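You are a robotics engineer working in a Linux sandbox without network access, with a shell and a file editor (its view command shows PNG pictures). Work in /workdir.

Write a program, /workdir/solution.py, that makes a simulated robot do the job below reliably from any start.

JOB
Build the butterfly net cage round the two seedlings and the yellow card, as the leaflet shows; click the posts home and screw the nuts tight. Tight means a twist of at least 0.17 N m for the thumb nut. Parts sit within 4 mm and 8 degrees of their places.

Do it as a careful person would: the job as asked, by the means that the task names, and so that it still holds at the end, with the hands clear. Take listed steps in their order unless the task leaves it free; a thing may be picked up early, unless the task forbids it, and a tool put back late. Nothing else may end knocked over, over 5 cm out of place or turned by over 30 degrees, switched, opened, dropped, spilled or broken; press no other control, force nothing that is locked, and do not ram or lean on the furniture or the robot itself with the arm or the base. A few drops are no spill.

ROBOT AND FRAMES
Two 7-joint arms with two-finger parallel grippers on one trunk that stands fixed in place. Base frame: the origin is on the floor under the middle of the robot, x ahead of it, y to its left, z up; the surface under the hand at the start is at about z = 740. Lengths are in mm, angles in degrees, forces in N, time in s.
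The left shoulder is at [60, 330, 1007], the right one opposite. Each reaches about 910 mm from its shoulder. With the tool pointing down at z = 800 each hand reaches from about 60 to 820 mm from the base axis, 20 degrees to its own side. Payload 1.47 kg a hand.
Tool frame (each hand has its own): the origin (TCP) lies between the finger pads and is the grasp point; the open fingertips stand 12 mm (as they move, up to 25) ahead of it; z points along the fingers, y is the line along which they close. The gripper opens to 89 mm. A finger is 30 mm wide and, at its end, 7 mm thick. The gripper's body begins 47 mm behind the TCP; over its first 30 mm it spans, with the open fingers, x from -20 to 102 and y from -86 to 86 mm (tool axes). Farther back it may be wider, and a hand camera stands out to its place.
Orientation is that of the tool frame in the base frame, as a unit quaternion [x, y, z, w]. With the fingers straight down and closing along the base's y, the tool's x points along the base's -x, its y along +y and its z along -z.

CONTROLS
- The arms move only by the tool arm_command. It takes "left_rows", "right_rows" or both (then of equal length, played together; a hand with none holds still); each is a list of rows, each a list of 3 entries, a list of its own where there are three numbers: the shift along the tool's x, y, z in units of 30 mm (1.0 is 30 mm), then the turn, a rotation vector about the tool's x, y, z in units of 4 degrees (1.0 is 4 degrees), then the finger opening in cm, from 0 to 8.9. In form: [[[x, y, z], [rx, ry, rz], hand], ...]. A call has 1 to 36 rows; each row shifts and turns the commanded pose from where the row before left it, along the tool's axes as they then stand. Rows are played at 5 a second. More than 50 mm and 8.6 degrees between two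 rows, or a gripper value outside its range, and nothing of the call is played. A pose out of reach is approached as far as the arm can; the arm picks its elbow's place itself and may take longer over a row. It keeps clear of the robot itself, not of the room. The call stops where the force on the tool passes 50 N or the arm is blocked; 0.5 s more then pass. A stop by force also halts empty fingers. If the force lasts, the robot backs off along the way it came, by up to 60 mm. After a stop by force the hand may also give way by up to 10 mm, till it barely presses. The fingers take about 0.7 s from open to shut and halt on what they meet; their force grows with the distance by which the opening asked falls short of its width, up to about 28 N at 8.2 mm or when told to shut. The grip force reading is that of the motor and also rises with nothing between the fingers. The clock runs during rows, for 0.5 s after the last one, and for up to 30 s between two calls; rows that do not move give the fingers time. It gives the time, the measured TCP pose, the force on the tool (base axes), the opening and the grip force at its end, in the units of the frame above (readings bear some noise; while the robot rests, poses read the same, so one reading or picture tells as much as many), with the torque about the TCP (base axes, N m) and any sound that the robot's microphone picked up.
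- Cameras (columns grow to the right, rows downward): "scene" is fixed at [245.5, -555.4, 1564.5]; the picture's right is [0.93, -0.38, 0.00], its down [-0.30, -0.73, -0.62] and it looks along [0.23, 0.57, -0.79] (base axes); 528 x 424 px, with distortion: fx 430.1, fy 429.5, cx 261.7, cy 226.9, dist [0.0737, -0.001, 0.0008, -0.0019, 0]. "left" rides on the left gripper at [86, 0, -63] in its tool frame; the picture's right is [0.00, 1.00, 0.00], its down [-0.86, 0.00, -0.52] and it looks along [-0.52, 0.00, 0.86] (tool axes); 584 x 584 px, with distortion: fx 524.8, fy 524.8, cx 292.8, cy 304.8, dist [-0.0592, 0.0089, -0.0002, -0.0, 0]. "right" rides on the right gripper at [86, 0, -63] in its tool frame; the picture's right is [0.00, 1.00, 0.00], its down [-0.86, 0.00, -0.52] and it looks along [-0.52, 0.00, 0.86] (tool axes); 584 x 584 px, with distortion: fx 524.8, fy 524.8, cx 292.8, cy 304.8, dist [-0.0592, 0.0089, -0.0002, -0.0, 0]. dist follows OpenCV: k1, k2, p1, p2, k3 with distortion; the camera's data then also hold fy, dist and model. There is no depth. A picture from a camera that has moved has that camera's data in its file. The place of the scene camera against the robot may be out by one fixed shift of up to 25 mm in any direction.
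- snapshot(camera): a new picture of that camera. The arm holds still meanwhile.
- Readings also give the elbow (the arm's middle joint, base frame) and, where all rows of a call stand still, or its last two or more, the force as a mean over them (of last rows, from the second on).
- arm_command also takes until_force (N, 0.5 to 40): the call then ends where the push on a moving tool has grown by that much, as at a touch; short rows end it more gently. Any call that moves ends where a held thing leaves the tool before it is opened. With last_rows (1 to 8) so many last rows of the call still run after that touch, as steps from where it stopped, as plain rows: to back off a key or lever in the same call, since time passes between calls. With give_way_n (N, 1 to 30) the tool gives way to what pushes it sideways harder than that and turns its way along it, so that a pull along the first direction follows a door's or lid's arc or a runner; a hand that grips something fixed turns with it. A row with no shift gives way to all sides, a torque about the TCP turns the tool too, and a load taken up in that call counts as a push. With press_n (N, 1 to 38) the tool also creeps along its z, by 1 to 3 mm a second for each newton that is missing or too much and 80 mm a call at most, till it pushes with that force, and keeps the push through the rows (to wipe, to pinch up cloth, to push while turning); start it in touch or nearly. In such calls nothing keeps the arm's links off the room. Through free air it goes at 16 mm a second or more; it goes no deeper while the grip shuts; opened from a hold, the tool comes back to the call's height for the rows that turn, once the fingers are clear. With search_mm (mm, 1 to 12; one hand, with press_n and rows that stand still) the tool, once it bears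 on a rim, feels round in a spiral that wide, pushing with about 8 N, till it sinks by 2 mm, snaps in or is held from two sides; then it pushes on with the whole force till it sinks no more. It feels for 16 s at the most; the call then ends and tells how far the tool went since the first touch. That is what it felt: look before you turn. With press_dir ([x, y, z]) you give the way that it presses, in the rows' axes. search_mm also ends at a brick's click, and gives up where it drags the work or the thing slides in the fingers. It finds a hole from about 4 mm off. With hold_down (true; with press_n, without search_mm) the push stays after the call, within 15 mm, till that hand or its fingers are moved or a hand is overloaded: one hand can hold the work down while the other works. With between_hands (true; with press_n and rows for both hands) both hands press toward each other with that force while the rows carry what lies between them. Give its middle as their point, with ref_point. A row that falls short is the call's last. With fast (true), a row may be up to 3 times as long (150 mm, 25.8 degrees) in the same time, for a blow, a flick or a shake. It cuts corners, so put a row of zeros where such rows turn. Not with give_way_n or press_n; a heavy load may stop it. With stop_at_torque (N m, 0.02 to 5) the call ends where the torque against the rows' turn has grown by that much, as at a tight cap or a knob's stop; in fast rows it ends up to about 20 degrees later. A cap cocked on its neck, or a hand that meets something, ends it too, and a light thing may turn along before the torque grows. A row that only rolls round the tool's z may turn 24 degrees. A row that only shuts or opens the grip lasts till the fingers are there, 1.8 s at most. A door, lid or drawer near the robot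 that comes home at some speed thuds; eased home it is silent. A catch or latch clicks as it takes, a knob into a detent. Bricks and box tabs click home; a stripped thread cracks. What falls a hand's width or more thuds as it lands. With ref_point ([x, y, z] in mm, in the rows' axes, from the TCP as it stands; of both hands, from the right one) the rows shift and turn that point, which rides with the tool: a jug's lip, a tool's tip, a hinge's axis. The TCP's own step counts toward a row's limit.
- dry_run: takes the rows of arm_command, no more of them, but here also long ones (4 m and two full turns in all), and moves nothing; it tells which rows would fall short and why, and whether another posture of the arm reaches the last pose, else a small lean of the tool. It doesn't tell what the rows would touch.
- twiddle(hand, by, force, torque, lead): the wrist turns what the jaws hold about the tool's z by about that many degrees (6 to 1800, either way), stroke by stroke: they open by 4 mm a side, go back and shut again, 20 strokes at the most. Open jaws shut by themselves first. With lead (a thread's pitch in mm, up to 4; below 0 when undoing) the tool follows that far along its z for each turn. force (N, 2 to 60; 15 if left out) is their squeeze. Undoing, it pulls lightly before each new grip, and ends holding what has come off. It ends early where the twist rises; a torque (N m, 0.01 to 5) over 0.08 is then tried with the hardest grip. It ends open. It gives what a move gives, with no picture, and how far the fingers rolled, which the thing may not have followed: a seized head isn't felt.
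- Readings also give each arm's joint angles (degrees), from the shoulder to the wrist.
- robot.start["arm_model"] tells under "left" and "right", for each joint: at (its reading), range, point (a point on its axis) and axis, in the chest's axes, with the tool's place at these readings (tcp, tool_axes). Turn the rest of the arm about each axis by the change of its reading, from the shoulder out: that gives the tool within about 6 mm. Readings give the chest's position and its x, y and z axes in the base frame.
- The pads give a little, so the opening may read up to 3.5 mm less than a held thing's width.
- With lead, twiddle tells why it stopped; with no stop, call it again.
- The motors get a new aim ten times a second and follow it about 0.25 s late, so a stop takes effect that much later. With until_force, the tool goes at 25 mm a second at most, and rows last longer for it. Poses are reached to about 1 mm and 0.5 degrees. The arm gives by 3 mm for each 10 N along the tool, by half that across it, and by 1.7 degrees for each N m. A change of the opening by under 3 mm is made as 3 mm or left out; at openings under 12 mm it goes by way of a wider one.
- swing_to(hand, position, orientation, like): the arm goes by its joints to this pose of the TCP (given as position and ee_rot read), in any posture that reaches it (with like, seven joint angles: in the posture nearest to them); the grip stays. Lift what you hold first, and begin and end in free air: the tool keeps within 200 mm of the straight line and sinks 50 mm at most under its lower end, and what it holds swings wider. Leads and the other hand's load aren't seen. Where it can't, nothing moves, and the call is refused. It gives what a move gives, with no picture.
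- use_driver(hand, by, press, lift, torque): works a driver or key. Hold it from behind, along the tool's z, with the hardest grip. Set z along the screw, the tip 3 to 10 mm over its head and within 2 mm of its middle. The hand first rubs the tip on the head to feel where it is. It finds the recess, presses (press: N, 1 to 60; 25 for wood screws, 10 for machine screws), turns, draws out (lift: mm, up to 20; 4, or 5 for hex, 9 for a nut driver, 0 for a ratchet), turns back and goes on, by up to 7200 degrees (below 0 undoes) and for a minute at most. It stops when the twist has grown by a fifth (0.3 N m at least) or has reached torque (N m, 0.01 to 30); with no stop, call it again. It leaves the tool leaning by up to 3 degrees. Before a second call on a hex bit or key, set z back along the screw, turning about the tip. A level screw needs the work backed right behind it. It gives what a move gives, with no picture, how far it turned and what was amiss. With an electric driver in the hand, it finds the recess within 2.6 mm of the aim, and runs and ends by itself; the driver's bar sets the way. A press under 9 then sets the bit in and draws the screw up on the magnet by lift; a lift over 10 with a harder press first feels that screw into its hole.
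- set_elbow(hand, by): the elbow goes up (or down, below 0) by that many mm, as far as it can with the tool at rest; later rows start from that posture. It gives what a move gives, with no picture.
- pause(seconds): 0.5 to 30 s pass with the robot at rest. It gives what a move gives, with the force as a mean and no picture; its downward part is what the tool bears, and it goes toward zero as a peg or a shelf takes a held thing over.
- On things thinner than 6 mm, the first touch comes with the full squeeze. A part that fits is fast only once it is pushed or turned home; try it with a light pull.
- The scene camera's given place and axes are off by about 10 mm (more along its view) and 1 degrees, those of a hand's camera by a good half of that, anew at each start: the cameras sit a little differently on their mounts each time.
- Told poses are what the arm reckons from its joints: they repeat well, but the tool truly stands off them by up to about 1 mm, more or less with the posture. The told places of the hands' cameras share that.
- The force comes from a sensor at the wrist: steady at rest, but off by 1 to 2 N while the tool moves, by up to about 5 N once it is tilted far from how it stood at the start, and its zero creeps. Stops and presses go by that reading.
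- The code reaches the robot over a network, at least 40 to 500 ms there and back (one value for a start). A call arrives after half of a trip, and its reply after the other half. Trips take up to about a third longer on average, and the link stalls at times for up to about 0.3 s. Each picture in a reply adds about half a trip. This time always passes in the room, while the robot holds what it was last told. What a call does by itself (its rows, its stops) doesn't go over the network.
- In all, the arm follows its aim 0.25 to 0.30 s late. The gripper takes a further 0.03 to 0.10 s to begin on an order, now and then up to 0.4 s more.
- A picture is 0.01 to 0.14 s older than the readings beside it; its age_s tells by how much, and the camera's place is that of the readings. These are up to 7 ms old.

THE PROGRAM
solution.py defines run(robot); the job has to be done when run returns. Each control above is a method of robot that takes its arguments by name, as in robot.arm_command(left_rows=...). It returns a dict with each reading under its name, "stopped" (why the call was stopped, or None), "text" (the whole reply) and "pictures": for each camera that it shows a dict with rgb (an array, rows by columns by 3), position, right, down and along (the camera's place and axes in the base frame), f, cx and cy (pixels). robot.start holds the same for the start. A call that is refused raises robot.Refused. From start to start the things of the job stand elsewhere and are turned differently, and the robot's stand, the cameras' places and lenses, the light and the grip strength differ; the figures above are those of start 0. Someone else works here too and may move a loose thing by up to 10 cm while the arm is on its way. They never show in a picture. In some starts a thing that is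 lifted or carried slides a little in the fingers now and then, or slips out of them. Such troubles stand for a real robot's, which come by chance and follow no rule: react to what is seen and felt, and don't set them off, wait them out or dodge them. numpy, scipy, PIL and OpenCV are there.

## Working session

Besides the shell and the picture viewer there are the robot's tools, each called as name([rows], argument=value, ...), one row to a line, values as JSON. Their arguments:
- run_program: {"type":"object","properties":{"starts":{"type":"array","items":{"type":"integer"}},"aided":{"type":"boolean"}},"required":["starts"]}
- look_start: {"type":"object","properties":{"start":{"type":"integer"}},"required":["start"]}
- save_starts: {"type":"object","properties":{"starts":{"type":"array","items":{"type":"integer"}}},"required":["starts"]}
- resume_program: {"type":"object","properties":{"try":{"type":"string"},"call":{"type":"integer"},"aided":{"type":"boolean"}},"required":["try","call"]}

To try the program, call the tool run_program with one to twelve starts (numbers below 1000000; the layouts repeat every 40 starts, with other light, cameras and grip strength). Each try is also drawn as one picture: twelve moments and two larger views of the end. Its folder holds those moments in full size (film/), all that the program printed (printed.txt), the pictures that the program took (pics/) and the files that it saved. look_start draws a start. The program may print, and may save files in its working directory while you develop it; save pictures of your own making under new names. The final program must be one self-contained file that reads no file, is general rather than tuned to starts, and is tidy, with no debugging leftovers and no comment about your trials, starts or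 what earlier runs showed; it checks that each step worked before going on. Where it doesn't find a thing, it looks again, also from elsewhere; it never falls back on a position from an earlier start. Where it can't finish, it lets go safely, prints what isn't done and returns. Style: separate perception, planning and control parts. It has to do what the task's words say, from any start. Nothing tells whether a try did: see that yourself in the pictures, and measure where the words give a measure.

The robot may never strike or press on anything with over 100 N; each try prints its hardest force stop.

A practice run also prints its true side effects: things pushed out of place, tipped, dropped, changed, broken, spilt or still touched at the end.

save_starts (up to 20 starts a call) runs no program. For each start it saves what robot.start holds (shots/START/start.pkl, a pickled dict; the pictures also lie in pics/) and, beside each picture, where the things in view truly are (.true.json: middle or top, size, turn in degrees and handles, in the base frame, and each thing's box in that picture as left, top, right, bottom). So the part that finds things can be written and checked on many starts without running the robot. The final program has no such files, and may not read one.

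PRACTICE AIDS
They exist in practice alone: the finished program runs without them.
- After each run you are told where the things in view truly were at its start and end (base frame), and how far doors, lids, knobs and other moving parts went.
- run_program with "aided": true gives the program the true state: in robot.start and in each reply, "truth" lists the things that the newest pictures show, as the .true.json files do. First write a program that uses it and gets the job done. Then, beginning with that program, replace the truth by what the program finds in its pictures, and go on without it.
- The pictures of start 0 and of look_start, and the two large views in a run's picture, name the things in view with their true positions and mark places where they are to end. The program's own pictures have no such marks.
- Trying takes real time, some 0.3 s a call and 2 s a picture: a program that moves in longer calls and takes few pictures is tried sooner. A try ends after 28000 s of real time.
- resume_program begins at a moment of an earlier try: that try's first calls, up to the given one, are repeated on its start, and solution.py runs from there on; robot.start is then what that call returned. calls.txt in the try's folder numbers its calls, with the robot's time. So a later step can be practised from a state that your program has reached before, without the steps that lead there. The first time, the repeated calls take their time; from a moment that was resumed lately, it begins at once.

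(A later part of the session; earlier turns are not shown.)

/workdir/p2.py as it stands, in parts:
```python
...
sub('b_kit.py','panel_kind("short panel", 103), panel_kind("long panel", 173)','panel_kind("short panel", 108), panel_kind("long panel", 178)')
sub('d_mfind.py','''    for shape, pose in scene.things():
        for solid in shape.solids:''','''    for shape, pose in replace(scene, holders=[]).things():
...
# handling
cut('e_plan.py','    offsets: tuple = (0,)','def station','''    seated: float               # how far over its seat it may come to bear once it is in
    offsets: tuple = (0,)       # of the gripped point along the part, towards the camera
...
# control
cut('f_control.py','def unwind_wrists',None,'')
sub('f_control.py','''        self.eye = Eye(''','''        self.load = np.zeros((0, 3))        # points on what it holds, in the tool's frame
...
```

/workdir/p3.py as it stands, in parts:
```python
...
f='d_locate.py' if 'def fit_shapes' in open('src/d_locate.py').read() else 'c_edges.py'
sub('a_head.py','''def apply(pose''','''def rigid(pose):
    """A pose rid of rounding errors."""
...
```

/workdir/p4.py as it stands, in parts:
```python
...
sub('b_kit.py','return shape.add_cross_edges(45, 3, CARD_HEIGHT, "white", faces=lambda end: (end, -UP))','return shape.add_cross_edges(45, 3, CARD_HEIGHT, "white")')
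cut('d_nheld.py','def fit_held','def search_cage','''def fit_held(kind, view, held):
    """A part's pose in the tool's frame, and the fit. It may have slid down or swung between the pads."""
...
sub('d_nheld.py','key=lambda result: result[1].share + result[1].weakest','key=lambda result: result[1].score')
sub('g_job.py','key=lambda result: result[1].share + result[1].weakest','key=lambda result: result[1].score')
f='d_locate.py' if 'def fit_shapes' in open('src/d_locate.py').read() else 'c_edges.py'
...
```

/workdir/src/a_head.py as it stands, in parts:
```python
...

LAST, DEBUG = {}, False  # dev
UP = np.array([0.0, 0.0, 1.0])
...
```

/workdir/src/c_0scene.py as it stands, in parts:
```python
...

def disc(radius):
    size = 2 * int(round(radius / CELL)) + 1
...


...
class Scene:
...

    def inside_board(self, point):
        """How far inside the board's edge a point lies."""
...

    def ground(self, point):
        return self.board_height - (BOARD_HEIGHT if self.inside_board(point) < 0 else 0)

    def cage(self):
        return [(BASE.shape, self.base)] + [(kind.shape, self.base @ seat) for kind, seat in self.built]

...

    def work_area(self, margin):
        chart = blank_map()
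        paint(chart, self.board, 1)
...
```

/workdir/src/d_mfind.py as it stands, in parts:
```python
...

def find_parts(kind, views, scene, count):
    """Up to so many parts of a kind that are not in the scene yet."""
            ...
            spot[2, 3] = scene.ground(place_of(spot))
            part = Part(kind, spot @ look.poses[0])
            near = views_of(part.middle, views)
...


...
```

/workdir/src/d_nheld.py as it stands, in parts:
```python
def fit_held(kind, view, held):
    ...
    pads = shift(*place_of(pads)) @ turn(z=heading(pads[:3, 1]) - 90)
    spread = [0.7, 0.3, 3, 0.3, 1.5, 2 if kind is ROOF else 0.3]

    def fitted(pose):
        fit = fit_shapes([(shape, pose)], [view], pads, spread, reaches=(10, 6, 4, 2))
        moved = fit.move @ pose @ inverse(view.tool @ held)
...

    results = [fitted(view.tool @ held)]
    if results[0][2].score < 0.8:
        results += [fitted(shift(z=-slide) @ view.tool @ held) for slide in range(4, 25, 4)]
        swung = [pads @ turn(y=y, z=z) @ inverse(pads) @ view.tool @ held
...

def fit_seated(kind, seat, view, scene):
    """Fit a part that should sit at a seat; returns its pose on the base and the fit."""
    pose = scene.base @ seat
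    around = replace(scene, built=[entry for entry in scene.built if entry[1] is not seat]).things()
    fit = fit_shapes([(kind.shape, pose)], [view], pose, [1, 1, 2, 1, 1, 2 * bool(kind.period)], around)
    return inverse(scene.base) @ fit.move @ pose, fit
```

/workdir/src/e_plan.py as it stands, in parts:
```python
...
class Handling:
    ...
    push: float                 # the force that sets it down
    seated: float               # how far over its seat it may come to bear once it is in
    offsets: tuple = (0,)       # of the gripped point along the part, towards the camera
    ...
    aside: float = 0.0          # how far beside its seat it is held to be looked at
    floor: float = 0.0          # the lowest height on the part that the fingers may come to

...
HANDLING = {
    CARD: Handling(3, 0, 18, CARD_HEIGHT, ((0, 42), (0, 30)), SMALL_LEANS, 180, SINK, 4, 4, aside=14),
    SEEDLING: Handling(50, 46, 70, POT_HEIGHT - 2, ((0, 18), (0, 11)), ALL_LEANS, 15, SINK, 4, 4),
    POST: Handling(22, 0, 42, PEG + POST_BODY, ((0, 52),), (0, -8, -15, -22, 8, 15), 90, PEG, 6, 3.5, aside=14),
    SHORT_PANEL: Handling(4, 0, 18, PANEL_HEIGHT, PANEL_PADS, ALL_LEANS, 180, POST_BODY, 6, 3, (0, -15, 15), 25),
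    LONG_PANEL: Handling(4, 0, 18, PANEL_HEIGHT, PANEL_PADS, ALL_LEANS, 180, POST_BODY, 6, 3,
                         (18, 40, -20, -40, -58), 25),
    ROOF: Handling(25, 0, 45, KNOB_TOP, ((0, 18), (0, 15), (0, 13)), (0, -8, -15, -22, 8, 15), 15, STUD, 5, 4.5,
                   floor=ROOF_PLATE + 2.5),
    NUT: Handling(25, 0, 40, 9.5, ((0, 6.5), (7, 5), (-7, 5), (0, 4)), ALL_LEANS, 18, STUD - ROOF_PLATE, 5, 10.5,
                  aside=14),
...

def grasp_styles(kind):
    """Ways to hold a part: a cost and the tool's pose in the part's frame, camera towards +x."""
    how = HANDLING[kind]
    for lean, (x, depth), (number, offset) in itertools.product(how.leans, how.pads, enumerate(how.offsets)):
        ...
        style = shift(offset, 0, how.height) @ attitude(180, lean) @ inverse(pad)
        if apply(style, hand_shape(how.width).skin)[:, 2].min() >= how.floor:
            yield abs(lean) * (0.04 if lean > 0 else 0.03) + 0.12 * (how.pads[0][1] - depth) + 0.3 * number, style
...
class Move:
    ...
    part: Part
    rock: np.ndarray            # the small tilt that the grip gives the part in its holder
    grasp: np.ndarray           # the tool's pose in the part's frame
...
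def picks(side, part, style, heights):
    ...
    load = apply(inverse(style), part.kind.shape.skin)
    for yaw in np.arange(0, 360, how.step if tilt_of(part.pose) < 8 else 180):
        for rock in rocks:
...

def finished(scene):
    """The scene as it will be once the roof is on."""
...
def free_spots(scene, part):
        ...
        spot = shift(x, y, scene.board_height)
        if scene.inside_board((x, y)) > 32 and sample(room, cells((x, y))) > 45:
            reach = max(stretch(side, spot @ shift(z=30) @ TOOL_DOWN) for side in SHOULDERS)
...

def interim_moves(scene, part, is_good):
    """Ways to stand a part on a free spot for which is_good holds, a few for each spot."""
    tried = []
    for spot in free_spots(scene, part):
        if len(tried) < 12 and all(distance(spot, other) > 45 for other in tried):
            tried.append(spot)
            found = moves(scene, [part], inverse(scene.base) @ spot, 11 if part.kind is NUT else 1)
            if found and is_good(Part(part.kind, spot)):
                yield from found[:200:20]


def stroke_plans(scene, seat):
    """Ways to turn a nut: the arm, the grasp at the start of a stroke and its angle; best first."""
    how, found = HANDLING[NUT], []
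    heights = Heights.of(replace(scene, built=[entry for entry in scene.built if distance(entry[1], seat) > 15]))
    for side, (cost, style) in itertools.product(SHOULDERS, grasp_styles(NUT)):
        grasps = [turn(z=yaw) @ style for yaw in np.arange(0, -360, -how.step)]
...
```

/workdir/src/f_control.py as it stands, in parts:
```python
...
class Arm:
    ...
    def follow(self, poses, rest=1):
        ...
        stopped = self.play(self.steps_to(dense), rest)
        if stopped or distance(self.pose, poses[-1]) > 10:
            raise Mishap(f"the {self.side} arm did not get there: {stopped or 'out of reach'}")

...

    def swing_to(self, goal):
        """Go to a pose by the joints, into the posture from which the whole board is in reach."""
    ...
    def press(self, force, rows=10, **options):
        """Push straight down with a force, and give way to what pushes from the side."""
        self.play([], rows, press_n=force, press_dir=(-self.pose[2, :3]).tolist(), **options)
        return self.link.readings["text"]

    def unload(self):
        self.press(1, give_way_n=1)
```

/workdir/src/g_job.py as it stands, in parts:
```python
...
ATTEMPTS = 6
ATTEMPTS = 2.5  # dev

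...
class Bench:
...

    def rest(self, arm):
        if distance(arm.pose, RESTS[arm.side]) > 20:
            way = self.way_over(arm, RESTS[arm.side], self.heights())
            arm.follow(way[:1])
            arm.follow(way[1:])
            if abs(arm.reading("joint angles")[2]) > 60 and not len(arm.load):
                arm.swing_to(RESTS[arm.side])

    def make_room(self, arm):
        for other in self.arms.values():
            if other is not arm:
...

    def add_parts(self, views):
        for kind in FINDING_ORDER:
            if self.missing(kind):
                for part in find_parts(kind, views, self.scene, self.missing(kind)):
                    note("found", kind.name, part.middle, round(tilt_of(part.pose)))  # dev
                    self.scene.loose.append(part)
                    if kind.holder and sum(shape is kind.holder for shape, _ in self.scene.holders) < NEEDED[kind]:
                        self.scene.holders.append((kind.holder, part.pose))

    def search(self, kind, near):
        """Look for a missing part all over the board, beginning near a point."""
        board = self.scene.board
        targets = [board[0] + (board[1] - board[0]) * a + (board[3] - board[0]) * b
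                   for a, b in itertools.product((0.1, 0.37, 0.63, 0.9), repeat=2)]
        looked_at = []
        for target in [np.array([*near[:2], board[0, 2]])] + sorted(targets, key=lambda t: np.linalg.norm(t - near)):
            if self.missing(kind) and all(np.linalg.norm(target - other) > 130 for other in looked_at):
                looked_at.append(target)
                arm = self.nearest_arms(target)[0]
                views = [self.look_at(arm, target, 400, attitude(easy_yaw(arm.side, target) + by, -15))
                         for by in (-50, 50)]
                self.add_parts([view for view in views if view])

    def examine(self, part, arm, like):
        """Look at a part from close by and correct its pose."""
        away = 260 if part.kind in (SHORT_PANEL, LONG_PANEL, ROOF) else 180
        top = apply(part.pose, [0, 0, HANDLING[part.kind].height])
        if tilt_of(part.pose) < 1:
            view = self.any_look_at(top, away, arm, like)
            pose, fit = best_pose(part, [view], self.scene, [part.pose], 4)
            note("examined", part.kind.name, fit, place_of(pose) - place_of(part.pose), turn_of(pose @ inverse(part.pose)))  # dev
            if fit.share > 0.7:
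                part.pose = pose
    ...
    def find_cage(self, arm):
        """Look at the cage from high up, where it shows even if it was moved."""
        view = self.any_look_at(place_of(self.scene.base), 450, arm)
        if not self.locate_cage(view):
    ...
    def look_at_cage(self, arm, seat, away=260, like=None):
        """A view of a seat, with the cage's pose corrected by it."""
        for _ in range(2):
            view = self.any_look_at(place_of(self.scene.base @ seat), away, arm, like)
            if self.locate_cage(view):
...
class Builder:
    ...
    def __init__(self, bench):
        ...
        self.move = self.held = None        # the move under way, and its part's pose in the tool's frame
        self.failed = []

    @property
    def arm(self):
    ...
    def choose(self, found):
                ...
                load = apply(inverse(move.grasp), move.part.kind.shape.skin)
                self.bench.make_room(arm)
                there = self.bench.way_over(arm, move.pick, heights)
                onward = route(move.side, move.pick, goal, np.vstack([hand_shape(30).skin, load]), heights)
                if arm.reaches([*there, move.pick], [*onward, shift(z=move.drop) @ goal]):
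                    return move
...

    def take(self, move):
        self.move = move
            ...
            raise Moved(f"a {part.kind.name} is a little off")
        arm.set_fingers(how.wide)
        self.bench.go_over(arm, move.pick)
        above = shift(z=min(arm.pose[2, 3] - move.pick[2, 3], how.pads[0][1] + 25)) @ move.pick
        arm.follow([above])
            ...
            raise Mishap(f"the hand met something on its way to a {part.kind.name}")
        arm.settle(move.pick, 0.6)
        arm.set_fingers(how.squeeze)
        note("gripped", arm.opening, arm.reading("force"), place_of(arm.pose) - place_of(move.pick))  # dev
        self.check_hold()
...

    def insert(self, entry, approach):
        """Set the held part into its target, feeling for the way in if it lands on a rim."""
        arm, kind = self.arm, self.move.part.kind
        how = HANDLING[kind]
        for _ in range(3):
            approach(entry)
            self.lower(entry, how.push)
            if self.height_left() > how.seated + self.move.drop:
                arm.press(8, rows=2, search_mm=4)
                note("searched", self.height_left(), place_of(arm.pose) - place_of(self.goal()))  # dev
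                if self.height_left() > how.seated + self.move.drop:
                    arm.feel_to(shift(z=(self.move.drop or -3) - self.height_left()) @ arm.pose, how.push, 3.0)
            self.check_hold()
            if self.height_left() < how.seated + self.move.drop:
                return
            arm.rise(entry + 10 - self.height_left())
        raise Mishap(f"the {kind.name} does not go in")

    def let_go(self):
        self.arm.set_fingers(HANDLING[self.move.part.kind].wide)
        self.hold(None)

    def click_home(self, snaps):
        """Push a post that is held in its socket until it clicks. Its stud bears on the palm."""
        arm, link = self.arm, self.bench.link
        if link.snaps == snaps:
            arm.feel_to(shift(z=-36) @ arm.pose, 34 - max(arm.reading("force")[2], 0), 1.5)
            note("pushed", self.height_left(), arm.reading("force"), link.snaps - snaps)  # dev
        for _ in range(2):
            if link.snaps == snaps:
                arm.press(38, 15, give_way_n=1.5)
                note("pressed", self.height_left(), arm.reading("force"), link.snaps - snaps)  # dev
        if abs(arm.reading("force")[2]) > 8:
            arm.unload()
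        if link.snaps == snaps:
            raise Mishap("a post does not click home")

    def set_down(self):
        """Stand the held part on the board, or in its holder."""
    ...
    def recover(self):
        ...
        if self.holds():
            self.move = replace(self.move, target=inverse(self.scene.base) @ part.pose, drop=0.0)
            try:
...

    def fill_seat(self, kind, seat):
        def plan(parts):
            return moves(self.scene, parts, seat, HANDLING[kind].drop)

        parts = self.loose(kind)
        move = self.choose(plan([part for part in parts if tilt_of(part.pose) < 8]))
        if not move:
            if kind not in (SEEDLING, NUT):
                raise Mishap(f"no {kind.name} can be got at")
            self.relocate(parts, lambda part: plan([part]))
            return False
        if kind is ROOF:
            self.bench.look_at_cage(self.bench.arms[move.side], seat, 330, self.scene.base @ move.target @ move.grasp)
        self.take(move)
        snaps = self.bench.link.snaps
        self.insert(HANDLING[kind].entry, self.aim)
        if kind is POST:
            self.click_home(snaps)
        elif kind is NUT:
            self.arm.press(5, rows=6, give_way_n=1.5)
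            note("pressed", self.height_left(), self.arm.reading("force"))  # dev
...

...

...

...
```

```bash
cd /workdir && grep -h swung runs/023_start1/log.txt; cat > p5.py <<'E'
from ed import *
sub('d_nheld.py','''    spread = [0.7, 0.3, 3, 0.3, 1.5, 2 if kind is ROOF else 0.3]

    def fitted(pose):
''','''
    def fitted(pose, slide=3):
        spread = [0.7, 0.3, slide, 0.3, 1.5, 2 if kind is ROOF else 0.3]
''')
sub('d_nheld.py','results = [fitted(view.tool @ held)]','results = [fitted(view.tool @ held, 1)]')
sub('d_nheld.py','for slide in range(4, 25, 4)]','for slide in range(3, 25, 4)]')
cut('d_nheld.py','def fit_seated',None,'''def fit_seated(kind, seat, view, scene):
    """Fit a part that should sit at a seat; returns how far it is off, as a pose, and the fit."""
    pose = scene.base @ seat
    around = replace(scene, built=[entry for entry in scene.built if entry[1] is not seat]).things()
    spread = [1, 1, 2, 1, 1, 2 * bool(kind.period)]
    fits = [(fit_shapes([(kind.shape, guess)], [view], guess, spread, around), guess)
            for guess in [pose] + [pose @ shift(z=4)] * (kind is NUT)]
    fit, guess = max(fits, key=lambda entry: entry[0].score)
    return inverse(pose) @ fit.move @ guess, fit
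''')
# scene
cut('c_0scene.py','    def ground(self','    def cage(self','''    def cage_top(self):
        """The corners of the level on the cage that a part can lie on."""
        if any(kind is ROOF for kind, _ in self.built):
            return apply(self.base, level(oblong(218, 148), POST_BODY + ROOF_PLATE))
        return apply(self.base, level(oblong(230, 160), 0))

    def ground(self, point):
        if inside(self.cage_top(), point) > 0:
            return self.cage_top()[0, 2]
        return self.board_height - (BOARD_HEIGHT if inside(self.board, point) < 0 else 0)

''')
cut('c_0scene.py','    def inside_board','    def cage_top','')
sub('c_0scene.py','''def disc(radius):''','''def inside(corners, point):
    """How far inside an outline a point lies, seen from above."""
    return cv2.pointPolygonTest(np.float32(corners[:, :2]), (float(point[0]), float(point[1])), True)


def disc(radius):''')
cut('c_0scene.py','\n    def work_area',None,'''
    def free_levels(self, margin):
        """The heights at which parts may lie, each with a map of where: round the cage and on it."""
        around, on_cage = blank_map(), blank_map()
        paint(around, self.board, 1)
        around = cv2.dilate(around, disc(margin))
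        paint(on_cage, self.cage_top(), 1)
        for chart, height in ((around, self.board_height), (on_cage, self.cage_top()[0, 2])):
            for shape, pose in replace(self, holders=[]).things():
                for corners in (apply(pose, solid.corners) for solid in shape.solids if solid.tint):
                    if chart is around or corners[:, 2].max() > height + 9:
                        paint(chart, corners, 0)
            yield height, chart
''')
sub('e_plan.py','scene.inside_board((x, y)) > 32','inside(scene.board, (x, y)) > 32')
cut('d_mfind.py','def find_parts','            part = Part(kind, spot','''def find_parts(kind, views, scene, count, strayed=False):
    """Up to so many parts of a kind that are not in the scene yet. A strayed one may be anywhere."""
    levels = list(scene.free_levels(220 if strayed else 75))
    found = []
    for (height, free), look in itertools.product(levels if strayed and kind is NUT else levels[:1], kind.looks):
        chart = top_view(views, look.mark, height + look.height) * free
        for spot, score in spots(chart, look, 2 * count + 3, 0.2):
            spot[2, 3] = scene.ground(place_of(spot))
''')
# planning
sub('e_plan.py','    seated: float               # how far over its seat it may come to bear once it is in','    inside: float               # how far over its seat it is surely in')
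sub('e_plan.py','    floor: float = 0.0          #','    floor: float = -np.inf      #')
sub('e_plan.py','180, SINK, 4, 4, aside=14)','180, SINK, 4, 8, aside=14)')
sub('e_plan.py','15, SINK, 4, 4)','15, SINK, 4, 6)')
sub('e_plan.py','90, PEG, 6, 3.5, aside=14)','90, PEG, 6, 6, aside=14)')
sub('e_plan.py','POST_BODY, 6, 3, (0, -15, 15), 25)','POST_BODY, 6, 10, (0, -15, 15), 25)')
sub('e_plan.py','POST_BODY, 6, 3,\n','POST_BODY, 6, 10,\n')
sub('e_plan.py','15, STUD, 5, 4.5,','15, STUD, 5, 6,')
sub('e_plan.py','STUD - ROOF_PLATE, 5, 10.5,','STUD - ROOF_PLATE, 5, 6,')
sub('e_plan.py','''def grasp_styles(kind):
    """Ways to hold a part: a cost and the tool's pose in the part's frame, camera towards +x."""
''','''def is_upright(part):
    return tilt_of(part.pose) < 8


def is_upside_down(part):
    return part.kind is NUT and tilt_of(part.pose) > 125


def grasp_styles(kind, from_below=False):
    """Ways to hold a part: a cost and the tool's pose in the part's frame, camera towards +x."""
''')
sub('e_plan.py','''        if apply(style, hand''','''        if from_below:
            style = shift(z=NUT_HEIGHT) @ turn(y=180) @ style
        if apply(style, hand''')
sub('e_plan.py','    rock: np.ndarray            # the small tilt that the grip gives the part in its holder','    rock: np.ndarray            # a round part\'s turn, or the small tilt that the grip gives a part in its holder')
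cut('e_plan.py','    for yaw in np.arange(0, 360, how.step if tilt_of','def finished','''    lies_level = abs(wrapped(tilt_of(part.pose), 180)) < 8
    for yaw, by in itertools.product(np.arange(0, 360, how.step if lies_level else 180), rocks):
        rock, grasp = (turn(x=by), turn(z=yaw) @ style) if part.kind.period else (turn(z=yaw), style)
        result = station(side, part.pose @ rock @ grasp, heights, how.wide, load)
        if result:
            yield result[0] + 0.4 * abs(by), rock, grasp


def moves(scene, parts, target, drop):
    """All ways to take one of some parts to a target on the base, the best first."""
    found = []
    for part in parts:
        kind, how = part.kind, HANDLING[part.kind]
        heights, stations = Heights.of(scene, part), {}
        targets = [turned_about(place_of(target), (0, 0, yaw), target) for yaw in np.arange(0, 360, kind.period or how.step)]
        styles = enumerate(grasp_styles(kind, is_upside_down(part)))
        for side, (number, (cost, style)) in itertools.product(SHOULDERS, styles):
            for (pick_cost, rock, grasp), turned in itertools.product(picks(side, part, style, heights), targets):
                key = side, number, round(heading((turned @ grasp)[:3, 1])) % 360
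                if key not in stations:
                    load = apply(inverse(grasp), kind.shape.skin)
                    stations[key] = station(side, scene.base @ turned @ grasp, heights, how.wide, load, drop)
                if stations[key]:
                    outward = unit(place_of(target)[:2]) @ (turned @ grasp)[:2, 0]
                    total = cost + pick_cost + stations[key][0] - 0.3 * outward
                    found.append(Move(total, side, part, rock, grasp, turned, stations[key][1]))
    return sorted(found, key=lambda move: move.cost)


''')
cut('e_plan.py','def interim_moves','def stroke_plans','''def interim_moves(scene, part, is_good):
    """Ways to stand a part on a free spot for which is_good holds, a few for each spot.

    A nut that lies upside down is first stood on its edge.
    """
    posture = shift(z=12.5) @ turn(y=90) @ shift(z=-9.5) if is_upside_down(part) else shift()
    tried = []
    for spot in free_spots(scene, part):
        if len(tried) < 12 and all(distance(spot, other) > 45 for other in tried):
            tried.append(spot)
            found = moves(scene, [part], inverse(scene.base) @ spot @ posture, 11 if part.kind is NUT else 1)
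            if found and is_good(Part(part.kind, spot)):
                yield from found[:200:20]


''')
# control
sub('f_control.py','''        if stopped or distance(self.pose, poses[-1]) > 10:
''','''        if not stopped and distance(self.pose, poses[-1]) > 10:
            note("short", self.side, self.reading("joint angles"), self.reading("elbow"), place_of(poses[-1]), distance(self.pose, poses[-1]), self.link.readings["text"][:200].replace("\\n", " "))  # dev
            self.link.call("set_elbow", hand=self.side, by=200)
            stopped = self.play(self.steps_to(line(self.pose, poses[-1])), 1)
            note("raised", self.reading("joint angles"), self.reading("elbow"), distance(self.pose, poses[-1]))  # dev
        if stopped or distance(self.pose, poses[-1]) > 10:
''')
sub('f_control.py','''    def unload(self):
        self.press(1, give_way_n=1)
''','''    def unload(self):
        self.press(1, give_way_n=1)

    def is_anchored(self):
        """Whether what the hand holds withstands a light pull."""
        self.play([], rest=3)
        before = self.reading("force")[2]
        self.play(self.steps_to([shift(z=1.5) @ self.pose]), rest=3)
        return before - self.reading("force")[2] > 1.5


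class Screwing:
    """Strokes of a hand that turn a thumb nut about its upright stud."""

    PITCH = 1.0
    BEARING, TIGHT, LEAST = 0.06, 0.24, 0.2     # twists in N m: the nut bears; the aim; the least that will do

    def __init__(self, arm, axis, start, angle):
        self.arm, self.axis, self.start, self.angle = arm, axis, start, angle
        self.twists = None                      # felt step by step, once the nut bears
        self.TIGHT = DEV_TIGHT.pop(0) if DEV_TIGHT else self.TIGHT  # dev

    def steps(self, by, most):
        """Equal steps that turn the tool clockwise about the stud and follow its thread."""
        count = max(1, int(np.ceil(abs(by) / most)))
        moved = shift(z=-self.PITCH * by / count / 360) @ turned_about(self.axis, (0, 0, -by / count), self.start)
        return [inverse(self.start) @ moved] * count

    def turned(self):
        return wrapped(-turn_of(self.arm.pose @ inverse(self.start))[2] - 90) + 90

    def twist(self, back=0):
        """The mean of three twists that were felt, so many steps back."""
        return np.mean(([0] * (3 + back) + (self.twists or []))[-3 - back:][:3])

    def has_stalled(self):
        return len(self.twists or []) > 9 and self.twist() < self.twist(6) + 0.02

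    def advance(self, at_rest):
        """Turn on briskly until the nut bears, and from then on by small steps."""
        if self.twists is None:
            if self.arm.play(self.steps(self.angle - self.turned(), ROW_TURN), stop_at_torque=self.BEARING):
                self.twists = []
        else:
            self.arm.play(self.steps(4, 2), rest=2)
            self.twists.append(self.arm.twist(self.axis) - at_rest)
            if len(self.twists) > 4 and max(self.twist(), self.twist(2)) < self.BEARING / 2:
                self.twists = None

    def stroke(self):
        """Grip, turn, let go and turn back; returns whether more strokes are of use."""
        arm, push = self.arm, inverse(self.start) @ shift(z=-0.7) @ self.start
        arm.settle(self.start, 1.3)
        at_rest = arm.twist(self.axis)
        arm.order = 0
        arm.play([shift(), push])
        if not 19 < arm.opening < 28:
            raise Mishap("there is no nut between the fingers")
        for _ in range(40):
            self.advance(at_rest)
            ended = self.twist() >= self.TIGHT or self.has_stalled()
            if ended or self.turned() > self.angle - 3:
                break
        note("stroke", self.turned(), arm.reading("force"), arm.opening, self.twists and np.round(np.array(self.twists) * 100))  # dev
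        arm.set_fingers(HANDLING[NUT].wide)
        if not ended:
            arm.play(self.steps(-self.turned(), ROW_ROLL) + [inverse(push)], rest=1, fast=True)
        return not ended

    def run(self):
        """Returns whether the nut is tight."""
        for _ in range(int(6.5 * 360 / self.angle) + 1):
            if not self.stroke():
                break
        return self.twist() >= self.LEAST
''')
sub('a_head.py','LAST, DEBUG = {}, False  # dev','LAST, DEBUG, DEV_TIGHT = {}, False, [0.24, 0.33, 0.42, 0.6]  # dev')
sub('f_control.py','''        self.play([], rows, press_n=force, press_dir=(-self.pose[2, :3]).tolist(), **options)
        return self.link.readings["text"]
''','''        self.play([], rows, press_n=force, press_dir=(-self.pose[2, :3]).tolist(), **options)
''')
# bench
cut('g_job.py','    def rest(self','    def make_room','''    def rest(self, arm):
        if distance(arm.pose, RESTS[arm.side]) > 20:
            way = self.way_over(arm, RESTS[arm.side], self.heights())
            arm.follow(way[:1])
            arm.follow(way[1:])
        if arm.is_wound_up() and not len(arm.load):
            arm.swing_to(RESTS[arm.side])
            note("swung", arm.side, arm.reading("joint angles"))  # dev

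''')
sub('f_control.py','''    def swing_to(self''','''    def is_wound_up(self):
        return abs(self.reading("joint angles")[2]) > 45

    def swing_to(self''')
cut('g_job.py','    def add_parts','    def examine','''    def add_parts(self, views):
        for kind in FINDING_ORDER:
            for part in find_parts(kind, views, self.scene, self.missing(kind)) if self.missing(kind) else []:
                self.add_part(part)

    def add_part(self, part):
        note("found", part.kind.name, part.middle, round(tilt_of(part.pose)))  # dev
        holder = part.kind.holder
        self.scene.loose.append(part)
        if holder and sum(shape is holder for shape, _ in self.scene.holders) < NEEDED[part.kind]:
            self.scene.holders.append((holder, part.pose))

    def search(self, kind, near, count=None, within=1000):
        """Look for missing parts on and round the board, beginning near a point; returns those found."""
        count, board, found, looked_at = count or self.missing(kind), self.scene.board, [], []
        low, high = board.min(0), board.max(0)
        targets = [np.array([x, y, low[2]]) for x in (low[0] + 20, high[0] - 90)
                   for y in np.linspace(low[1] - 40, high[1] + 40, 6)]
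        targets.sort(key=lambda target: np.linalg.norm(target - near))
        for target in [np.array([*near[:2], self.scene.ground(near)])] + targets:
            if (len(found) < count and np.linalg.norm((target - near)[:2]) < within
                    and all(np.linalg.norm(target - other) > 100 for other in looked_at)):
                looked_at.append(target)
                target, arm = np.array([*target[:2], self.scene.ground(target)]), self.nearest_arms(target)[0]
                views = [self.look_at(arm, target, 400, attitude(easy_yaw(arm.side, target) + by, -15))
                         for by in (-50, 50)]
                for part in find_parts(kind, [view for view in views if view], self.scene, count - len(found), True):
                    self.add_part(part)
                    found.append(part)
        return found

''')
sub('g_job.py','self.any_look_at(place_of(self.scene.base), 450, arm)','self.any_look_at(self.scene.cage_top().mean(0) + 30 * UP, 400, arm)')
sub('g_job.py','''        self.failed = []

    @property''','''        self.failed = []

    @property''')
sub('g_job.py','''                self.bench.make_room(arm)
                there =''','''                self.bench.make_room(arm)
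                if arm.is_wound_up():
                    self.bench.rest(arm)
                there =''')
sub('g_job.py','''        note("gripped", arm.opening, arm.reading("force"), place_of(arm.pose) - place_of(move.pick))''','''        note("gripped", arm.opening, arm.reading("force"), place_of(arm.pose) - place_of(move.pick), arm.reading("joint angles").round())''')
cut('g_job.py','    def insert(self','    def let_go','''    def insert(self, entry, approach):
        """Set the held part into its target, feeling for the way in if it lands on a rim."""
        arm, kind, drop = self.arm, self.move.part.kind, self.move.drop
        how = HANDLING[kind]
        for _ in range(3):
            approach(entry)
            self.lower(entry, how.push)
            if self.height_left() > drop + how.inside:
                arm.press(8, rows=2, search_mm=4)
                note("searched", self.height_left(), place_of(arm.pose) - place_of(self.goal()))  # dev
                if self.height_left() > drop + how.inside / 2 and kind is not NUT:
                    arm.feel_to(shift(z=(drop or -3) - self.height_left()) @ arm.pose, how.push, 3.0)
                    note("lowered", self.height_left())  # dev
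            if 3 < self.height_left() < how.inside and not drop:
                arm.press(6, give_way_n=1.5)
                note("pressed", self.height_left(), arm.reading("force"))  # dev
            self.check_hold()
            if self.height_left() < drop + how.inside:
                return
            arm.rise(entry + 10 - self.height_left())
        raise Mishap(f"the {kind.name} does not go in")

''')
cut('g_job.py','        for _ in range(2):\n            if link.snaps','    def set_down','''        if link.snaps == snaps:
            arm.press(38, 15, give_way_n=1.5)
            note("pressed", self.height_left(), arm.reading("force"), link.snaps - snaps)  # dev
        if link.snaps == snaps:
            arm.feel_to(shift(z=-4) @ arm.pose, 8, 0.5)
            note("pushed", self.height_left(), arm.reading("force"), link.snaps - snaps)  # dev
        if abs(arm.reading("force")[2]) > 8:
            arm.unload()
        if link.snaps == snaps and not arm.is_anchored():
            raise Mishap("a post does not click home")

''')
sub('g_job.py','target=inverse(self.scene.base) @ part.pose, drop=0.0)','target=inverse(self.scene.base) @ part.pose @ self.move.rock, drop=0.0)')
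cut('g_job.py','    def fill_seat','    def lay_out_nuts','''    def fill_seat(self, kind, seat):
        """Put a part into a seat; returns False if one had to be stood elsewhere first."""
        def plan(parts):
            return moves(self.scene, parts, seat, HANDLING[kind].drop)

        parts = self.loose(kind)
        move = self.choose(plan([part for part in parts if is_upright(part)]))
        if not move:
            if kind not in (SEEDLING, NUT):
                raise Mishap(f"no {kind.name} can be got at")
            self.relocate(parts, lambda part: plan([part]))
            return False
        if kind is ROOF:
            self.bench.look_at_cage(self.bench.arms[move.side], seat, 330, self.scene.base @ move.target @ move.grasp)
        self.take(move)
        snaps = self.bench.link.snaps
        self.insert(HANDLING[kind].entry, self.aim)
        if kind is POST:
            self.click_home(snaps)
        self.let_go()
        self.scene.built.append((kind, seat))
        return True

    def check_seat(self, kind, seat):
        """Look whether a part sits in its seat. If it is seen elsewhere, the seat counts as empty."""
        top = seat @ shift(z=HANDLING[kind].height)
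        for like in (self.arm.pose @ turn(y=-15), None):
            view = self.bench.look_at_cage(self.arm, top, 330 if kind is ROOF else 240, like)
            off, fit = fit_seated(kind, seat, view, self.scene)
            note("seated", kind.name, fit, place_of(off), turn_of(off))  # dev
            keep(view, "seated", self.scene, kind, None, seat)  # dev
            if fit.share > (0.3 if kind is SEEDLING else 0.55) and np.linalg.norm(place_of(off)[:2]) < 3.5:
                return
        if self.bench.search(kind, place_of(self.scene.base @ seat), 1, 330):
            self.vacate(seat)
            raise Mishap(f"the {kind.name} has not stayed in its seat")

    def vacate(self, seat):
        self.scene.built = [entry for entry in self.scene.built if entry[1] is not seat]

    def tighten(self, seat):
        """Screw a nut down until it is tight."""
        for side, grasp, angle in stroke_plans(self.scene, seat)[:300:10]:
            arm, start = self.bench.arms[side], self.scene.base @ seat @ grasp
            arc = [turned_about(place_of(self.scene.base @ seat), (0, 0, -by), start) for by in range(0, angle + 1, 18)]
            self.bench.make_room(arm)
            if arm.reaches(self.bench.way_over(arm, start, self.bench.heights()), arc):
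                break
        else:
            raise Mishap("no hand can turn a nut")
        self.bench.look_at_cage(arm, seat @ shift(z=NUT_HEIGHT), 200, start)
        axis, start = place_of(self.scene.base @ seat), self.scene.base @ seat @ grasp
        note("tighten", side, angle, yaw_and_swing(start))  # dev
        arm.set_fingers(HANDLING[NUT].wide)
        self.reach_down(arm, start, 25)
        screwing = Screwing(arm, axis, start, angle)
        tight = screwing.run()
        note("tight", tight, screwing.twist())  # dev
        self.bench.look_at_cage(arm, seat @ shift(z=NUT_HEIGHT), 240, arm.pose @ turn(y=-15))  # dev
        if not tight:
            raise Mishap("a nut does not get tight")

    def complete_seat(self, kind, seat):
        if not any(entry[1] is seat for entry in self.scene.built) and not self.fill_seat(kind, seat):
            return False
        self.check_seat(kind, seat)
        if kind is NUT:
            self.tighten(seat)
        return True

''')
cut('g_job.py','''        arm.set_fingers(how.wide)
        self.bench.go_over(arm, move.pick)''','''        arm.settle(move.pick, 0.6)''','''        arm.set_fingers(how.wide)
        self.reach_down(arm, move.pick, how.pads[0][1] + 25)
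''')
sub('g_job.py','''    def take(self''','''    def reach_down(self, arm, goal, careful):
        """Take open fingers to a pose from above, the last mm of the way by feel."""
        self.bench.go_over(arm, goal)
        above = shift(z=min(arm.pose[2, 3] - goal[2, 3], careful)) @ goal
        arm.follow([above])
        arm.settle(above, 0.8)
        if arm.feel_to(goal, 5, 5.0) and distance(arm.pose, goal) > 2:
            raise Mishap("the hand met something on its way to a part")

    def take(self''')
cut('g_job.py','                self.attempt(self.fill_seat','\n\ndef run','''                self.attempt(self.complete_seat, kind, seat)
''')
sub('g_job.py','if tilt_of(part.pose) > 8 or not can_be','if not is_upright(part) or not can_be')
sub('g_job.py','ATTEMPTS = 2.5  # dev','ATTEMPTS = 4  # dev')
E
python3 p5.py && python3 build.py && python3 t12.py 0 1 | cut -c1-400; cat > t23.py <<'E'
from ts import *
S=truth_scene(14); S=finished(S); p=S.loose[0]
for name,pose in (('flip',shift(*place_of(p.pose))@shift(z=15)@turn(y=180)),('roof',S.base@shift(40,55,104)),('wall',S.base@shift(30,98,-18)),('wall2',S.base@shift(30,-98,-18))):
    p.pose=pose; t0=time.time(); M=moves(S,[p],LEAFLET[-1][1][0],0) if is_upright(p) else []
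    M2=list(itertools.islice(interim_moves(S,p,lambda q:True),2))
    print(name,len(M),M and round(M[0].cost,1),[(m.side,round(m.cost,1),np.linalg.norm(yaw_and_swing(m.pick)[1]).round(),round(m.drop,1)) for m in M2],round(time.time()-t0,1))
print([(h,c.sum()) for h,c in S.free_levels(75)])
E
python3 t23.py
```

```text
#1 t4 swung [  5.  -35.9 -15.4 117.   -9.1  97.6  11.2]
#2 t8 swung [ -9.3 -31.4 -13.  114.6  -6.7  95.8  -1.1]
2026 lines
0 [514. -20.] 26 s caR 0.4 l0 | seL -0.2 l0 | seR -0.2 l0 | poL -0.1 l0 | poR -0.1 l0 | poL 0.3 l15 | poR -0.2 l0 | paR 1.2 l0 d14 | paR 1.2 l0 d14 | paR 0.5 l0 | paR 0.5 l0 | roL 0.0 l0 | nuR -0.1 l0 | nuL -0.1 l0 | nu NONE | sR144 l0 | sL144 l0 | sR144 l0 | sL144 l0
1 [664. 130.] 17 s caR 1.3 l30 | seL -0.1 l0 | seL 0.0 l0 | poL 0.4 l15 | poL -0.0 l0 | poL -0.0 l0 | poL 1.0 l22 | paL 1.4 l8 d15 | paL 2.0 l30 d16 | paL 4.9 l45 d7 | paR 3.4 l30 | roL 0.0 l0 | nuL 0.4 l15 | nuL -0.1 l0 | nuL 3.5 l45 | nu NONE | sL108 l22 | sR144 l0 | sL144 l0 | sL144 l0
flip 0 [] [('left', np.float64(1.9), np.float64(30.0), 8.9), ('left', np.float64(2.1), np.float64(30.0), 8.9)] 1.0
roof 6970 -0.3 [('left', np.float64(-0.0), np.float64(0.0), 0.0), ('left', np.float64(0.1), np.float64(0.0), 0.0)] 4.1
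wall 37 2.1 [('left', np.float64(2.3), np.float64(52.0), 0.0), ('right', np.float64(2.7), np.float64(60.0), 0.0)] 2.5
wall2 0 [] [] 11.7
[(np.float64(750.0), np.float32(116501.0)), (np.float64(872.0), np.float32(8061.0))]
```

run_program(starts=[0,41,42,51,89,90], aided=true)

```text
start 0: the program ran to its end; ended at 1786 s after 1038 calls; force stops 0; side effects: none; picture: runs/024_start0/film.png
truly, at the start (base frame, mm): yellow pest card middle [489.0, -385.0, 789.0], turned -90.0 degrees; cauliflower seedling middle [439.0, 170.0, 794.0], turned -90.0 degrees; cauliflower seedling middle [370.0, 54.0, 794.0], turned 178.0 degrees; long net panel middle [629.0, -290.0, 799.0], turned -90.0 degrees; long net panel middle [574.0, -290.0, 799.0], turned -90.0 degrees; short net panel middle [519.0, -255.0, 799.0], turned -90.0 degrees; short net panel middle [464.0, -255.0, 799.0], turned -90.0 degrees; net roof middle [579.0, 255.0, 771.0], turned -90.0 degrees; corner post middle [379.0, -190.0, 814.0], turned -90.0 degrees; corner post middle [379.0, -255.0, 814.0], turned -90.0 degrees; corner post middle [379.0, -320.0, 814.0], turned -90.0 degrees; corner post middle [379.0, -385.0, 814.0], turned -90.0 degrees; thumb nut middle [348.0, 418.0, 751.0], turned -13.0 degrees; thumb nut middle [394.0, 392.0, 757.0], turned -23.0 degrees; thumb nut middle [342.0, 187.0, 757.0], turned 1.0 degrees; cage base middle [514.0, -20.0, 759.0], turned -90.0 degrees
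truly, at the end (base frame, mm): yellow pest card middle [515.0, -19.0, 794.0], turned -2.0 degrees; cauliflower seedling middle [518.0, 28.0, 799.0], turned -92.0 degrees; cauliflower seedling middle [514.0, -65.0, 799.0], turned 160.0 degrees; long net panel middle [456.0, -17.0, 817.0], turned -92.0 degrees; long net panel middle [576.0, -20.0, 817.0], turned -92.0 degrees; short net panel middle [519.0, 77.0, 817.0], turned 178.0 degrees; short net panel middle [512.0, -112.0, 817.0], turned 178.0 degrees; net roof middle [517.0, -18.0, 881.0], turned -92.0 degrees; corner post middle [578.0, 75.0, 820.0], turned -2.0 degrees; corner post middle [452.0, -111.0, 820.0], turned -92.0 degrees; corner post middle [458.0, 79.0, 819.0], turned -1.0 degrees; thumb nut middle [578.0, 75.0, 879.0], turned -112.0 degrees; thumb nut middle [458.0, 79.0, 879.0], turned -99.0 degrees
Trying again: a nut does not get tight.

start 41: the program ran to its end; ended at 418 s after 228 calls; force stops 0; side effects: none; picture: runs/024_start41/film.png
truly, at the start (base frame, mm): yellow pest card middle [639.0, -235.0, 789.0], turned -90.0 degrees; cauliflower seedling middle [589.0, 320.0, 794.0], turned -90.0 degrees; cauliflower seedling middle [589.0, 410.0, 794.0], turned -50.0 degrees; long net panel middle [779.0, -140.0, 799.0], turned -90.0 degrees; long net panel middle [724.0, -140.0, 799.0], turned -90.0 degrees; short net panel middle [669.0, -105.0, 799.0], turned -90.0 degrees; short net panel middle [614.0, -105.0, 799.0], turned -90.0 degrees; net roof middle [729.0, 405.0, 771.0], turned -90.0 degrees; corner post middle [529.0, -40.0, 814.0], turned -90.0 degrees; corner post middle [529.0, -105.0, 814.0], turned -90.0 degrees; corner post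 middle [529.0, -170.0, 814.0], turned -90.0 degrees; corner post middle [529.0, -235.0, 814.0], turned -90.0 degrees; thumb nut middle [513.0, 444.0, 757.0], turned -8.0 degrees; thumb nut middle [459.0, 513.0, 750.0], turned 51.0 degrees; thumb nut middle [456.0, 188.0, 747.0], turned -133.0 degrees; cage board middle [644.0, 130.0, 756.0], turned -90.0 degrees
truly, at the end (base frame, mm): yellow pest card middle [663.0, 125.0, 807.0], turned 180.0 degrees; cauliflower seedling middle [589.0, 320.0, 794.0], turned -90.0 degrees; cauliflower seedling middle [589.0, 410.0, 794.0], turned -50.0 degrees; long net panel middle [779.0, -140.0, 799.0], turned -90.0 degrees; long net panel middle [724.0, -140.0, 799.0], turned -90.0 degrees; net roof middle [729.0, 405.0, 771.0], turned -90.0 degrees; corner post middle [529.0, -40.0, 814.0], turned -90.0 degrees; thumb nut middle [513.0, 444.0, 757.0], turned -8.0 degrees; thumb nut middle [459.0, 513.0, 750.0], turned 51.0 degrees; thumb nut middle [592.0, 499.0, 757.0], turned 8.0 degrees; thumb nut middle [456.0, 188.0, 747.0], turned -133.0 degrees
Trying again: a yellow card is a little off.
Trying again: the cage is not to be seen.
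Trying again: the cage is not to be seen.
Trying again: the cage is not to be seen.
Trying again: the cage is not to be seen.
Not done: the cage is not to be seen.

start 42: the program ran to its end; ended at 1885 s after 1182 calls; force stops 0; side effects: none; picture: runs/024_start42/film.png
truly, at the start (base frame, mm): yellow pest card middle [539.0, -385.0, 789.0], turned -90.0 degrees; cauliflower seedling middle [489.0, 170.0, 794.0], turned -90.0 degrees; cauliflower seedling middle [436.0, -39.0, 794.0], turned -97.0 degrees; long net panel middle [679.0, -290.0, 799.0], turned -90.0 degrees; long net panel middle [624.0, -290.0, 799.0], turned -90.0 degrees; short net panel middle [569.0, -255.0, 799.0], turned -90.0 degrees; short net panel middle [514.0, -255.0, 799.0], turned -90.0 degrees; net roof middle [629.0, 255.0, 771.0], turned -90.0 degrees; corner post middle [429.0, -190.0, 814.0], turned -90.0 degrees; corner post middle [429.0, -255.0, 814.0], turned -90.0 degrees; corner post middle [429.0, -320.0, 814.0], turned -90.0 degrees; corner post middle [429.0, -385.0, 814.0], turned -90.0 degrees; thumb nut middle [429.0, 404.0, 757.0], turned -87.0 degrees; thumb nut middle [479.0, 323.0, 757.0], turned 12.0 degrees; thumb nut middle [465.0, 260.0, 757.0], turned 131.0 degrees; thumb nut middle [485.0, 425.0, 752.0], turned -180.0 degrees
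truly, at the end (base frame, mm): yellow pest card middle [572.0, -18.0, 794.0], turned -5.0 degrees; cauliflower seedling middle [576.0, 26.0, 799.0], turned -81.0 degrees; cauliflower seedling middle [568.0, -69.0, 799.0], turned -118.0 degrees; long net panel middle [512.0, -16.0, 817.0], turned -95.0 degrees; long net panel middle [632.0, -26.0, 817.0], turned -95.0 degrees; short net panel middle [562.0, -116.0, 817.0], turned 175.0 degrees; short net panel middle [580.0, 73.0, 817.0], turned 174.0 degrees; net roof middle [572.0, -22.0, 880.0], turned -95.0 degrees; corner post middle [640.0, 68.0, 820.0], turned -5.0 degrees; corner post middle [622.0, -121.0, 820.0], turned 174.0 degrees; corner post middle [503.0, -110.0, 819.0], turned -95.0 degrees; corner post middle [520.0, 79.0, 820.0], turned 85.0 degrees; thumb nut middle [503.0, -110.0, 879.0], turned 90.0 degrees; thumb nut middle [640.0, 68.0, 880.0], turned -2.0 degrees; thumb nut middle [520.0, 79.0, 879.0], turned 70.0 degrees; thumb nut middle [622.0, -121.0, 879.0], turned -69.0 degrees
Trying again: a roof is a little off.
Trying again: a thumb nut is a little off.
Trying again: a thumb nut is a little off.
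Trying again: a nut does not get tight.
Trying again: a thumb nut is a little off.
Trying again: a thumb nut is a little off.
Trying again: the left arm did not get there: out of reach.
Trying again: the left arm did not get there: out of reach.
Trying again: the left arm did not get there: out of reach.

start 51: the program ran to its end; ended at 1006 s after 553 calls; force stops 0; side effects: none; picture: runs/024_start51/film.png
truly, at the start (base frame, mm): yellow pest card middle [639.0, -385.0, 789.0], turned -90.0 degrees; cauliflower seedling middle [589.0, 170.0, 794.0], turned -90.0 degrees; cauliflower seedling middle [589.0, 356.0, 794.0], turned -33.0 degrees; long net panel middle [779.0, -290.0, 799.0], turned -90.0 degrees; long net panel middle [724.0, -290.0, 799.0], turned -90.0 degrees; short net panel middle [669.0, -255.0, 799.0], turned -90.0 degrees; short net panel middle [614.0, -255.0, 799.0], turned -90.0 degrees; net roof middle [729.0, 255.0, 771.0], turned -90.0 degrees; corner post middle [529.0, -190.0, 814.0], turned -90.0 degrees; corner post middle [529.0, -255.0, 814.0], turned -90.0 degrees; corner post middle [529.0, -320.0, 814.0], turned -90.0 degrees; corner post middle [529.0, -385.0, 814.0], turned -90.0 degrees; thumb nut middle [457.0, 88.0, 750.0], turned 82.0 degrees; thumb nut middle [485.0, 132.0, 757.0], turned -177.0 degrees; thumb nut middle [471.0, 28.0, 757.0], turned 153.0 degrees; thumb nut middle [524.0, 407.0, 757.0], turned 169.0 degrees
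truly, at the end (base frame, mm): yellow pest card middle [667.0, -48.0, 764.0], turned -10.0 degrees; cauliflower seedling middle [575.0, 204.0, 794.0], turned -73.0 degrees; cauliflower seedling middle [582.0, 375.0, 794.0], turned -33.0 degrees; long net panel middle [776.0, -269.0, 799.0], turned -90.0 degrees; long net panel middle [721.0, -269.0, 799.0], turned -90.0 degrees; short net panel middle [665.0, -235.0, 799.0], turned -90.0 degrees; short net panel middle [610.0, -235.0, 799.0], turned -90.0 degrees; net roof middle [727.0, 304.0, 771.0], turned -94.0 degrees; corner post middle [525.0, -171.0, 814.0], turned -90.0 degrees; corner post middle [526.0, -236.0, 814.0], turned -90.0 degrees; corner post middle [526.0, -301.0, 814.0], turned -90.0 degrees; corner post middle [527.0, -366.0, 814.0], turned -90.0 degrees; thumb nut middle [453.0, 93.0, 750.0], turned 104.0 degrees; thumb nut middle [479.0, 151.0, 757.0], turned -176.0 degrees; thumb nut middle [466.0, 47.0, 757.0], turned 154.0 degrees; thumb nut middle [516.0, 426.0, 757.0], turned 170.0 degrees
Trying again: the right arm did not get there: out of reach.
Putting it back failed: the right arm did not get there: stopped in row 9 (right hand): the held thing left the tool; the commanded pose is now the measured one.
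Trying again: a yellow card is not to be found.
Trying again: a yellow card is not to be found.
Trying again: a yellow card is not to be found.
Not done: a yellow card is not to be found.

start 89: the program ran to its end; ended at 1933 s after 1143 calls; force stops 0; side effects: none; picture: runs/024_start89/film.png
truly, at the start (base frame, mm): yellow pest card middle [539.0, -335.0, 789.0], turned -90.0 degrees; cauliflower seedling middle [445.0, 63.0, 794.0], turned 90.0 degrees; cauliflower seedling middle [459.0, 263.0, 794.0], turned 46.0 degrees; long net panel middle [679.0, -240.0, 799.0], turned -90.0 degrees; long net panel middle [624.0, -240.0, 799.0], turned -90.0 degrees; short net panel middle [569.0, -205.0, 799.0], turned -90.0 degrees; short net panel middle [514.0, -205.0, 799.0], turned -90.0 degrees; net roof middle [629.0, 305.0, 771.0], turned -90.0 degrees; corner post middle [429.0, -140.0, 814.0], turned -90.0 degrees; corner post middle [429.0, -205.0, 814.0], turned -90.0 degrees; corner post middle [429.0, -270.0, 814.0], turned -90.0 degrees; corner post middle [429.0, -335.0, 814.0], turned -90.0 degrees; thumb nut middle [688.0, 89.0, 757.0], turned -135.0 degrees; thumb nut middle [412.0, 331.0, 757.0], turned 28.0 degrees; thumb nut middle [345.0, 57.0, 752.0], turned -95.0 degrees; thumb nut middle [436.0, 446.0, 757.0], turned -23.0 degrees
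truly, at the end (base frame, mm): yellow pest card middle [571.0, 35.0, 794.0], turned -4.0 degrees; cauliflower seedling middle [573.0, 83.0, 799.0], turned 102.0 degrees; cauliflower seedling middle [570.0, -11.0, 799.0], turned -1.0 degrees; long net panel middle [512.0, 38.0, 817.0], turned -93.0 degrees; long net panel middle [630.0, 33.0, 817.0], turned -93.0 degrees; short net panel middle [576.0, 131.0, 817.0], turned -3.0 degrees; short net panel middle [565.0, -59.0, 817.0], turned 177.0 degrees; net roof middle [572.0, 35.0, 880.0], turned -93.0 degrees; corner post middle [626.0, -63.0, 820.0], turned -93.0 degrees; corner post middle [636.0, 127.0, 820.0], turned -3.0 degrees; corner post middle [516.0, 133.0, 819.0], turned -93.0 degrees; corner post middle [506.0, -56.0, 820.0], turned -93.0 degrees; thumb nut middle [516.0, 133.0, 879.0], turned 170.0 degrees; thumb nut middle [636.0, 127.0, 879.0], turned -14.0 degrees; thumb nut middle [626.0, -63.0, 880.0], turned 165.0 degrees; thumb nut middle [506.0, -56.0, 879.0], turned 178.0 degrees
Trying again: a nut does not get tight.

start 90: the program ran to its end; ended at 373 s after 213 calls; force stops 0; side effects: none; picture: runs/024_start90/film.png
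truly, at the start (base frame, mm): yellow pest card middle [639.0, -335.0, 789.0], turned -90.0 degrees; cauliflower seedling middle [596.0, 201.0, 794.0], turned 76.0 degrees; cauliflower seedling middle [596.0, 504.0, 764.0], turned -41.0 degrees; long net panel middle [779.0, -240.0, 799.0], turned -90.0 degrees; long net panel middle [724.0, -240.0, 799.0], turned -90.0 degrees; short net panel middle [669.0, -205.0, 799.0], turned -90.0 degrees; short net panel middle [614.0, -205.0, 799.0], turned -90.0 degrees; net roof middle [729.0, 305.0, 771.0], turned -90.0 degrees; corner post middle [529.0, -140.0, 814.0], turned -90.0 degrees; corner post middle [529.0, -205.0, 814.0], turned -90.0 degrees; corner post middle [529.0, -270.0, 814.0], turned -90.0 degrees; corner post middle [529.0, -335.0, 814.0], turned -90.0 degrees; thumb nut middle [529.0, 312.0, 757.0], turned 118.0 degrees; thumb nut middle [776.0, 165.0, 757.0], turned -21.0 degrees; thumb nut middle [603.0, 355.0, 757.0], turned -174.0 degrees; thumb nut middle [471.0, 65.0, 757.0], turned 34.0 degrees
truly, at the end (base frame, mm): yellow pest card middle [667.0, -7.0, 770.0], turned 1.0 degrees; cauliflower seedling middle [647.0, 64.0, 795.0], turned 145.0 degrees; cauliflower seedling middle [596.0, 504.0, 764.0], turned -41.0 degrees; long net panel middle [781.0, -239.0, 799.0], turned -90.0 degrees; long net panel middle [726.0, -240.0, 799.0], turned -90.0 degrees; short net panel middle [671.0, -205.0, 799.0], turned -90.0 degrees; short net panel middle [616.0, -205.0, 799.0], turned -90.0 degrees; net roof middle [729.0, 305.0, 771.0], turned -90.0 degrees; corner post middle [530.0, -140.0, 814.0], turned -90.0 degrees; corner post middle [530.0, -205.0, 814.0], turned -90.0 degrees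; corner post middle [531.0, -270.0, 814.0], turned -90.0 degrees; corner post middle [531.0, -335.0, 814.0], turned -90.0 degrees; thumb nut middle [529.0, 312.0, 757.0], turned 118.0 degrees; thumb nut middle [777.0, 166.0, 757.0], turned -21.0 degrees; thumb nut middle [603.0, 355.0, 757.0], turned -174.0 degrees; thumb nut middle [472.0, 65.0, 757.0], turned 34.0 degrees
Trying again: a yellow card is a little off.
Trying again: the cage is not to be seen.
Trying again: the cage is not to be seen.
Trying again: the cage is not to be seen.
Trying again: the cage is not to be seen.
Not done: the cage is not to be seen.
```

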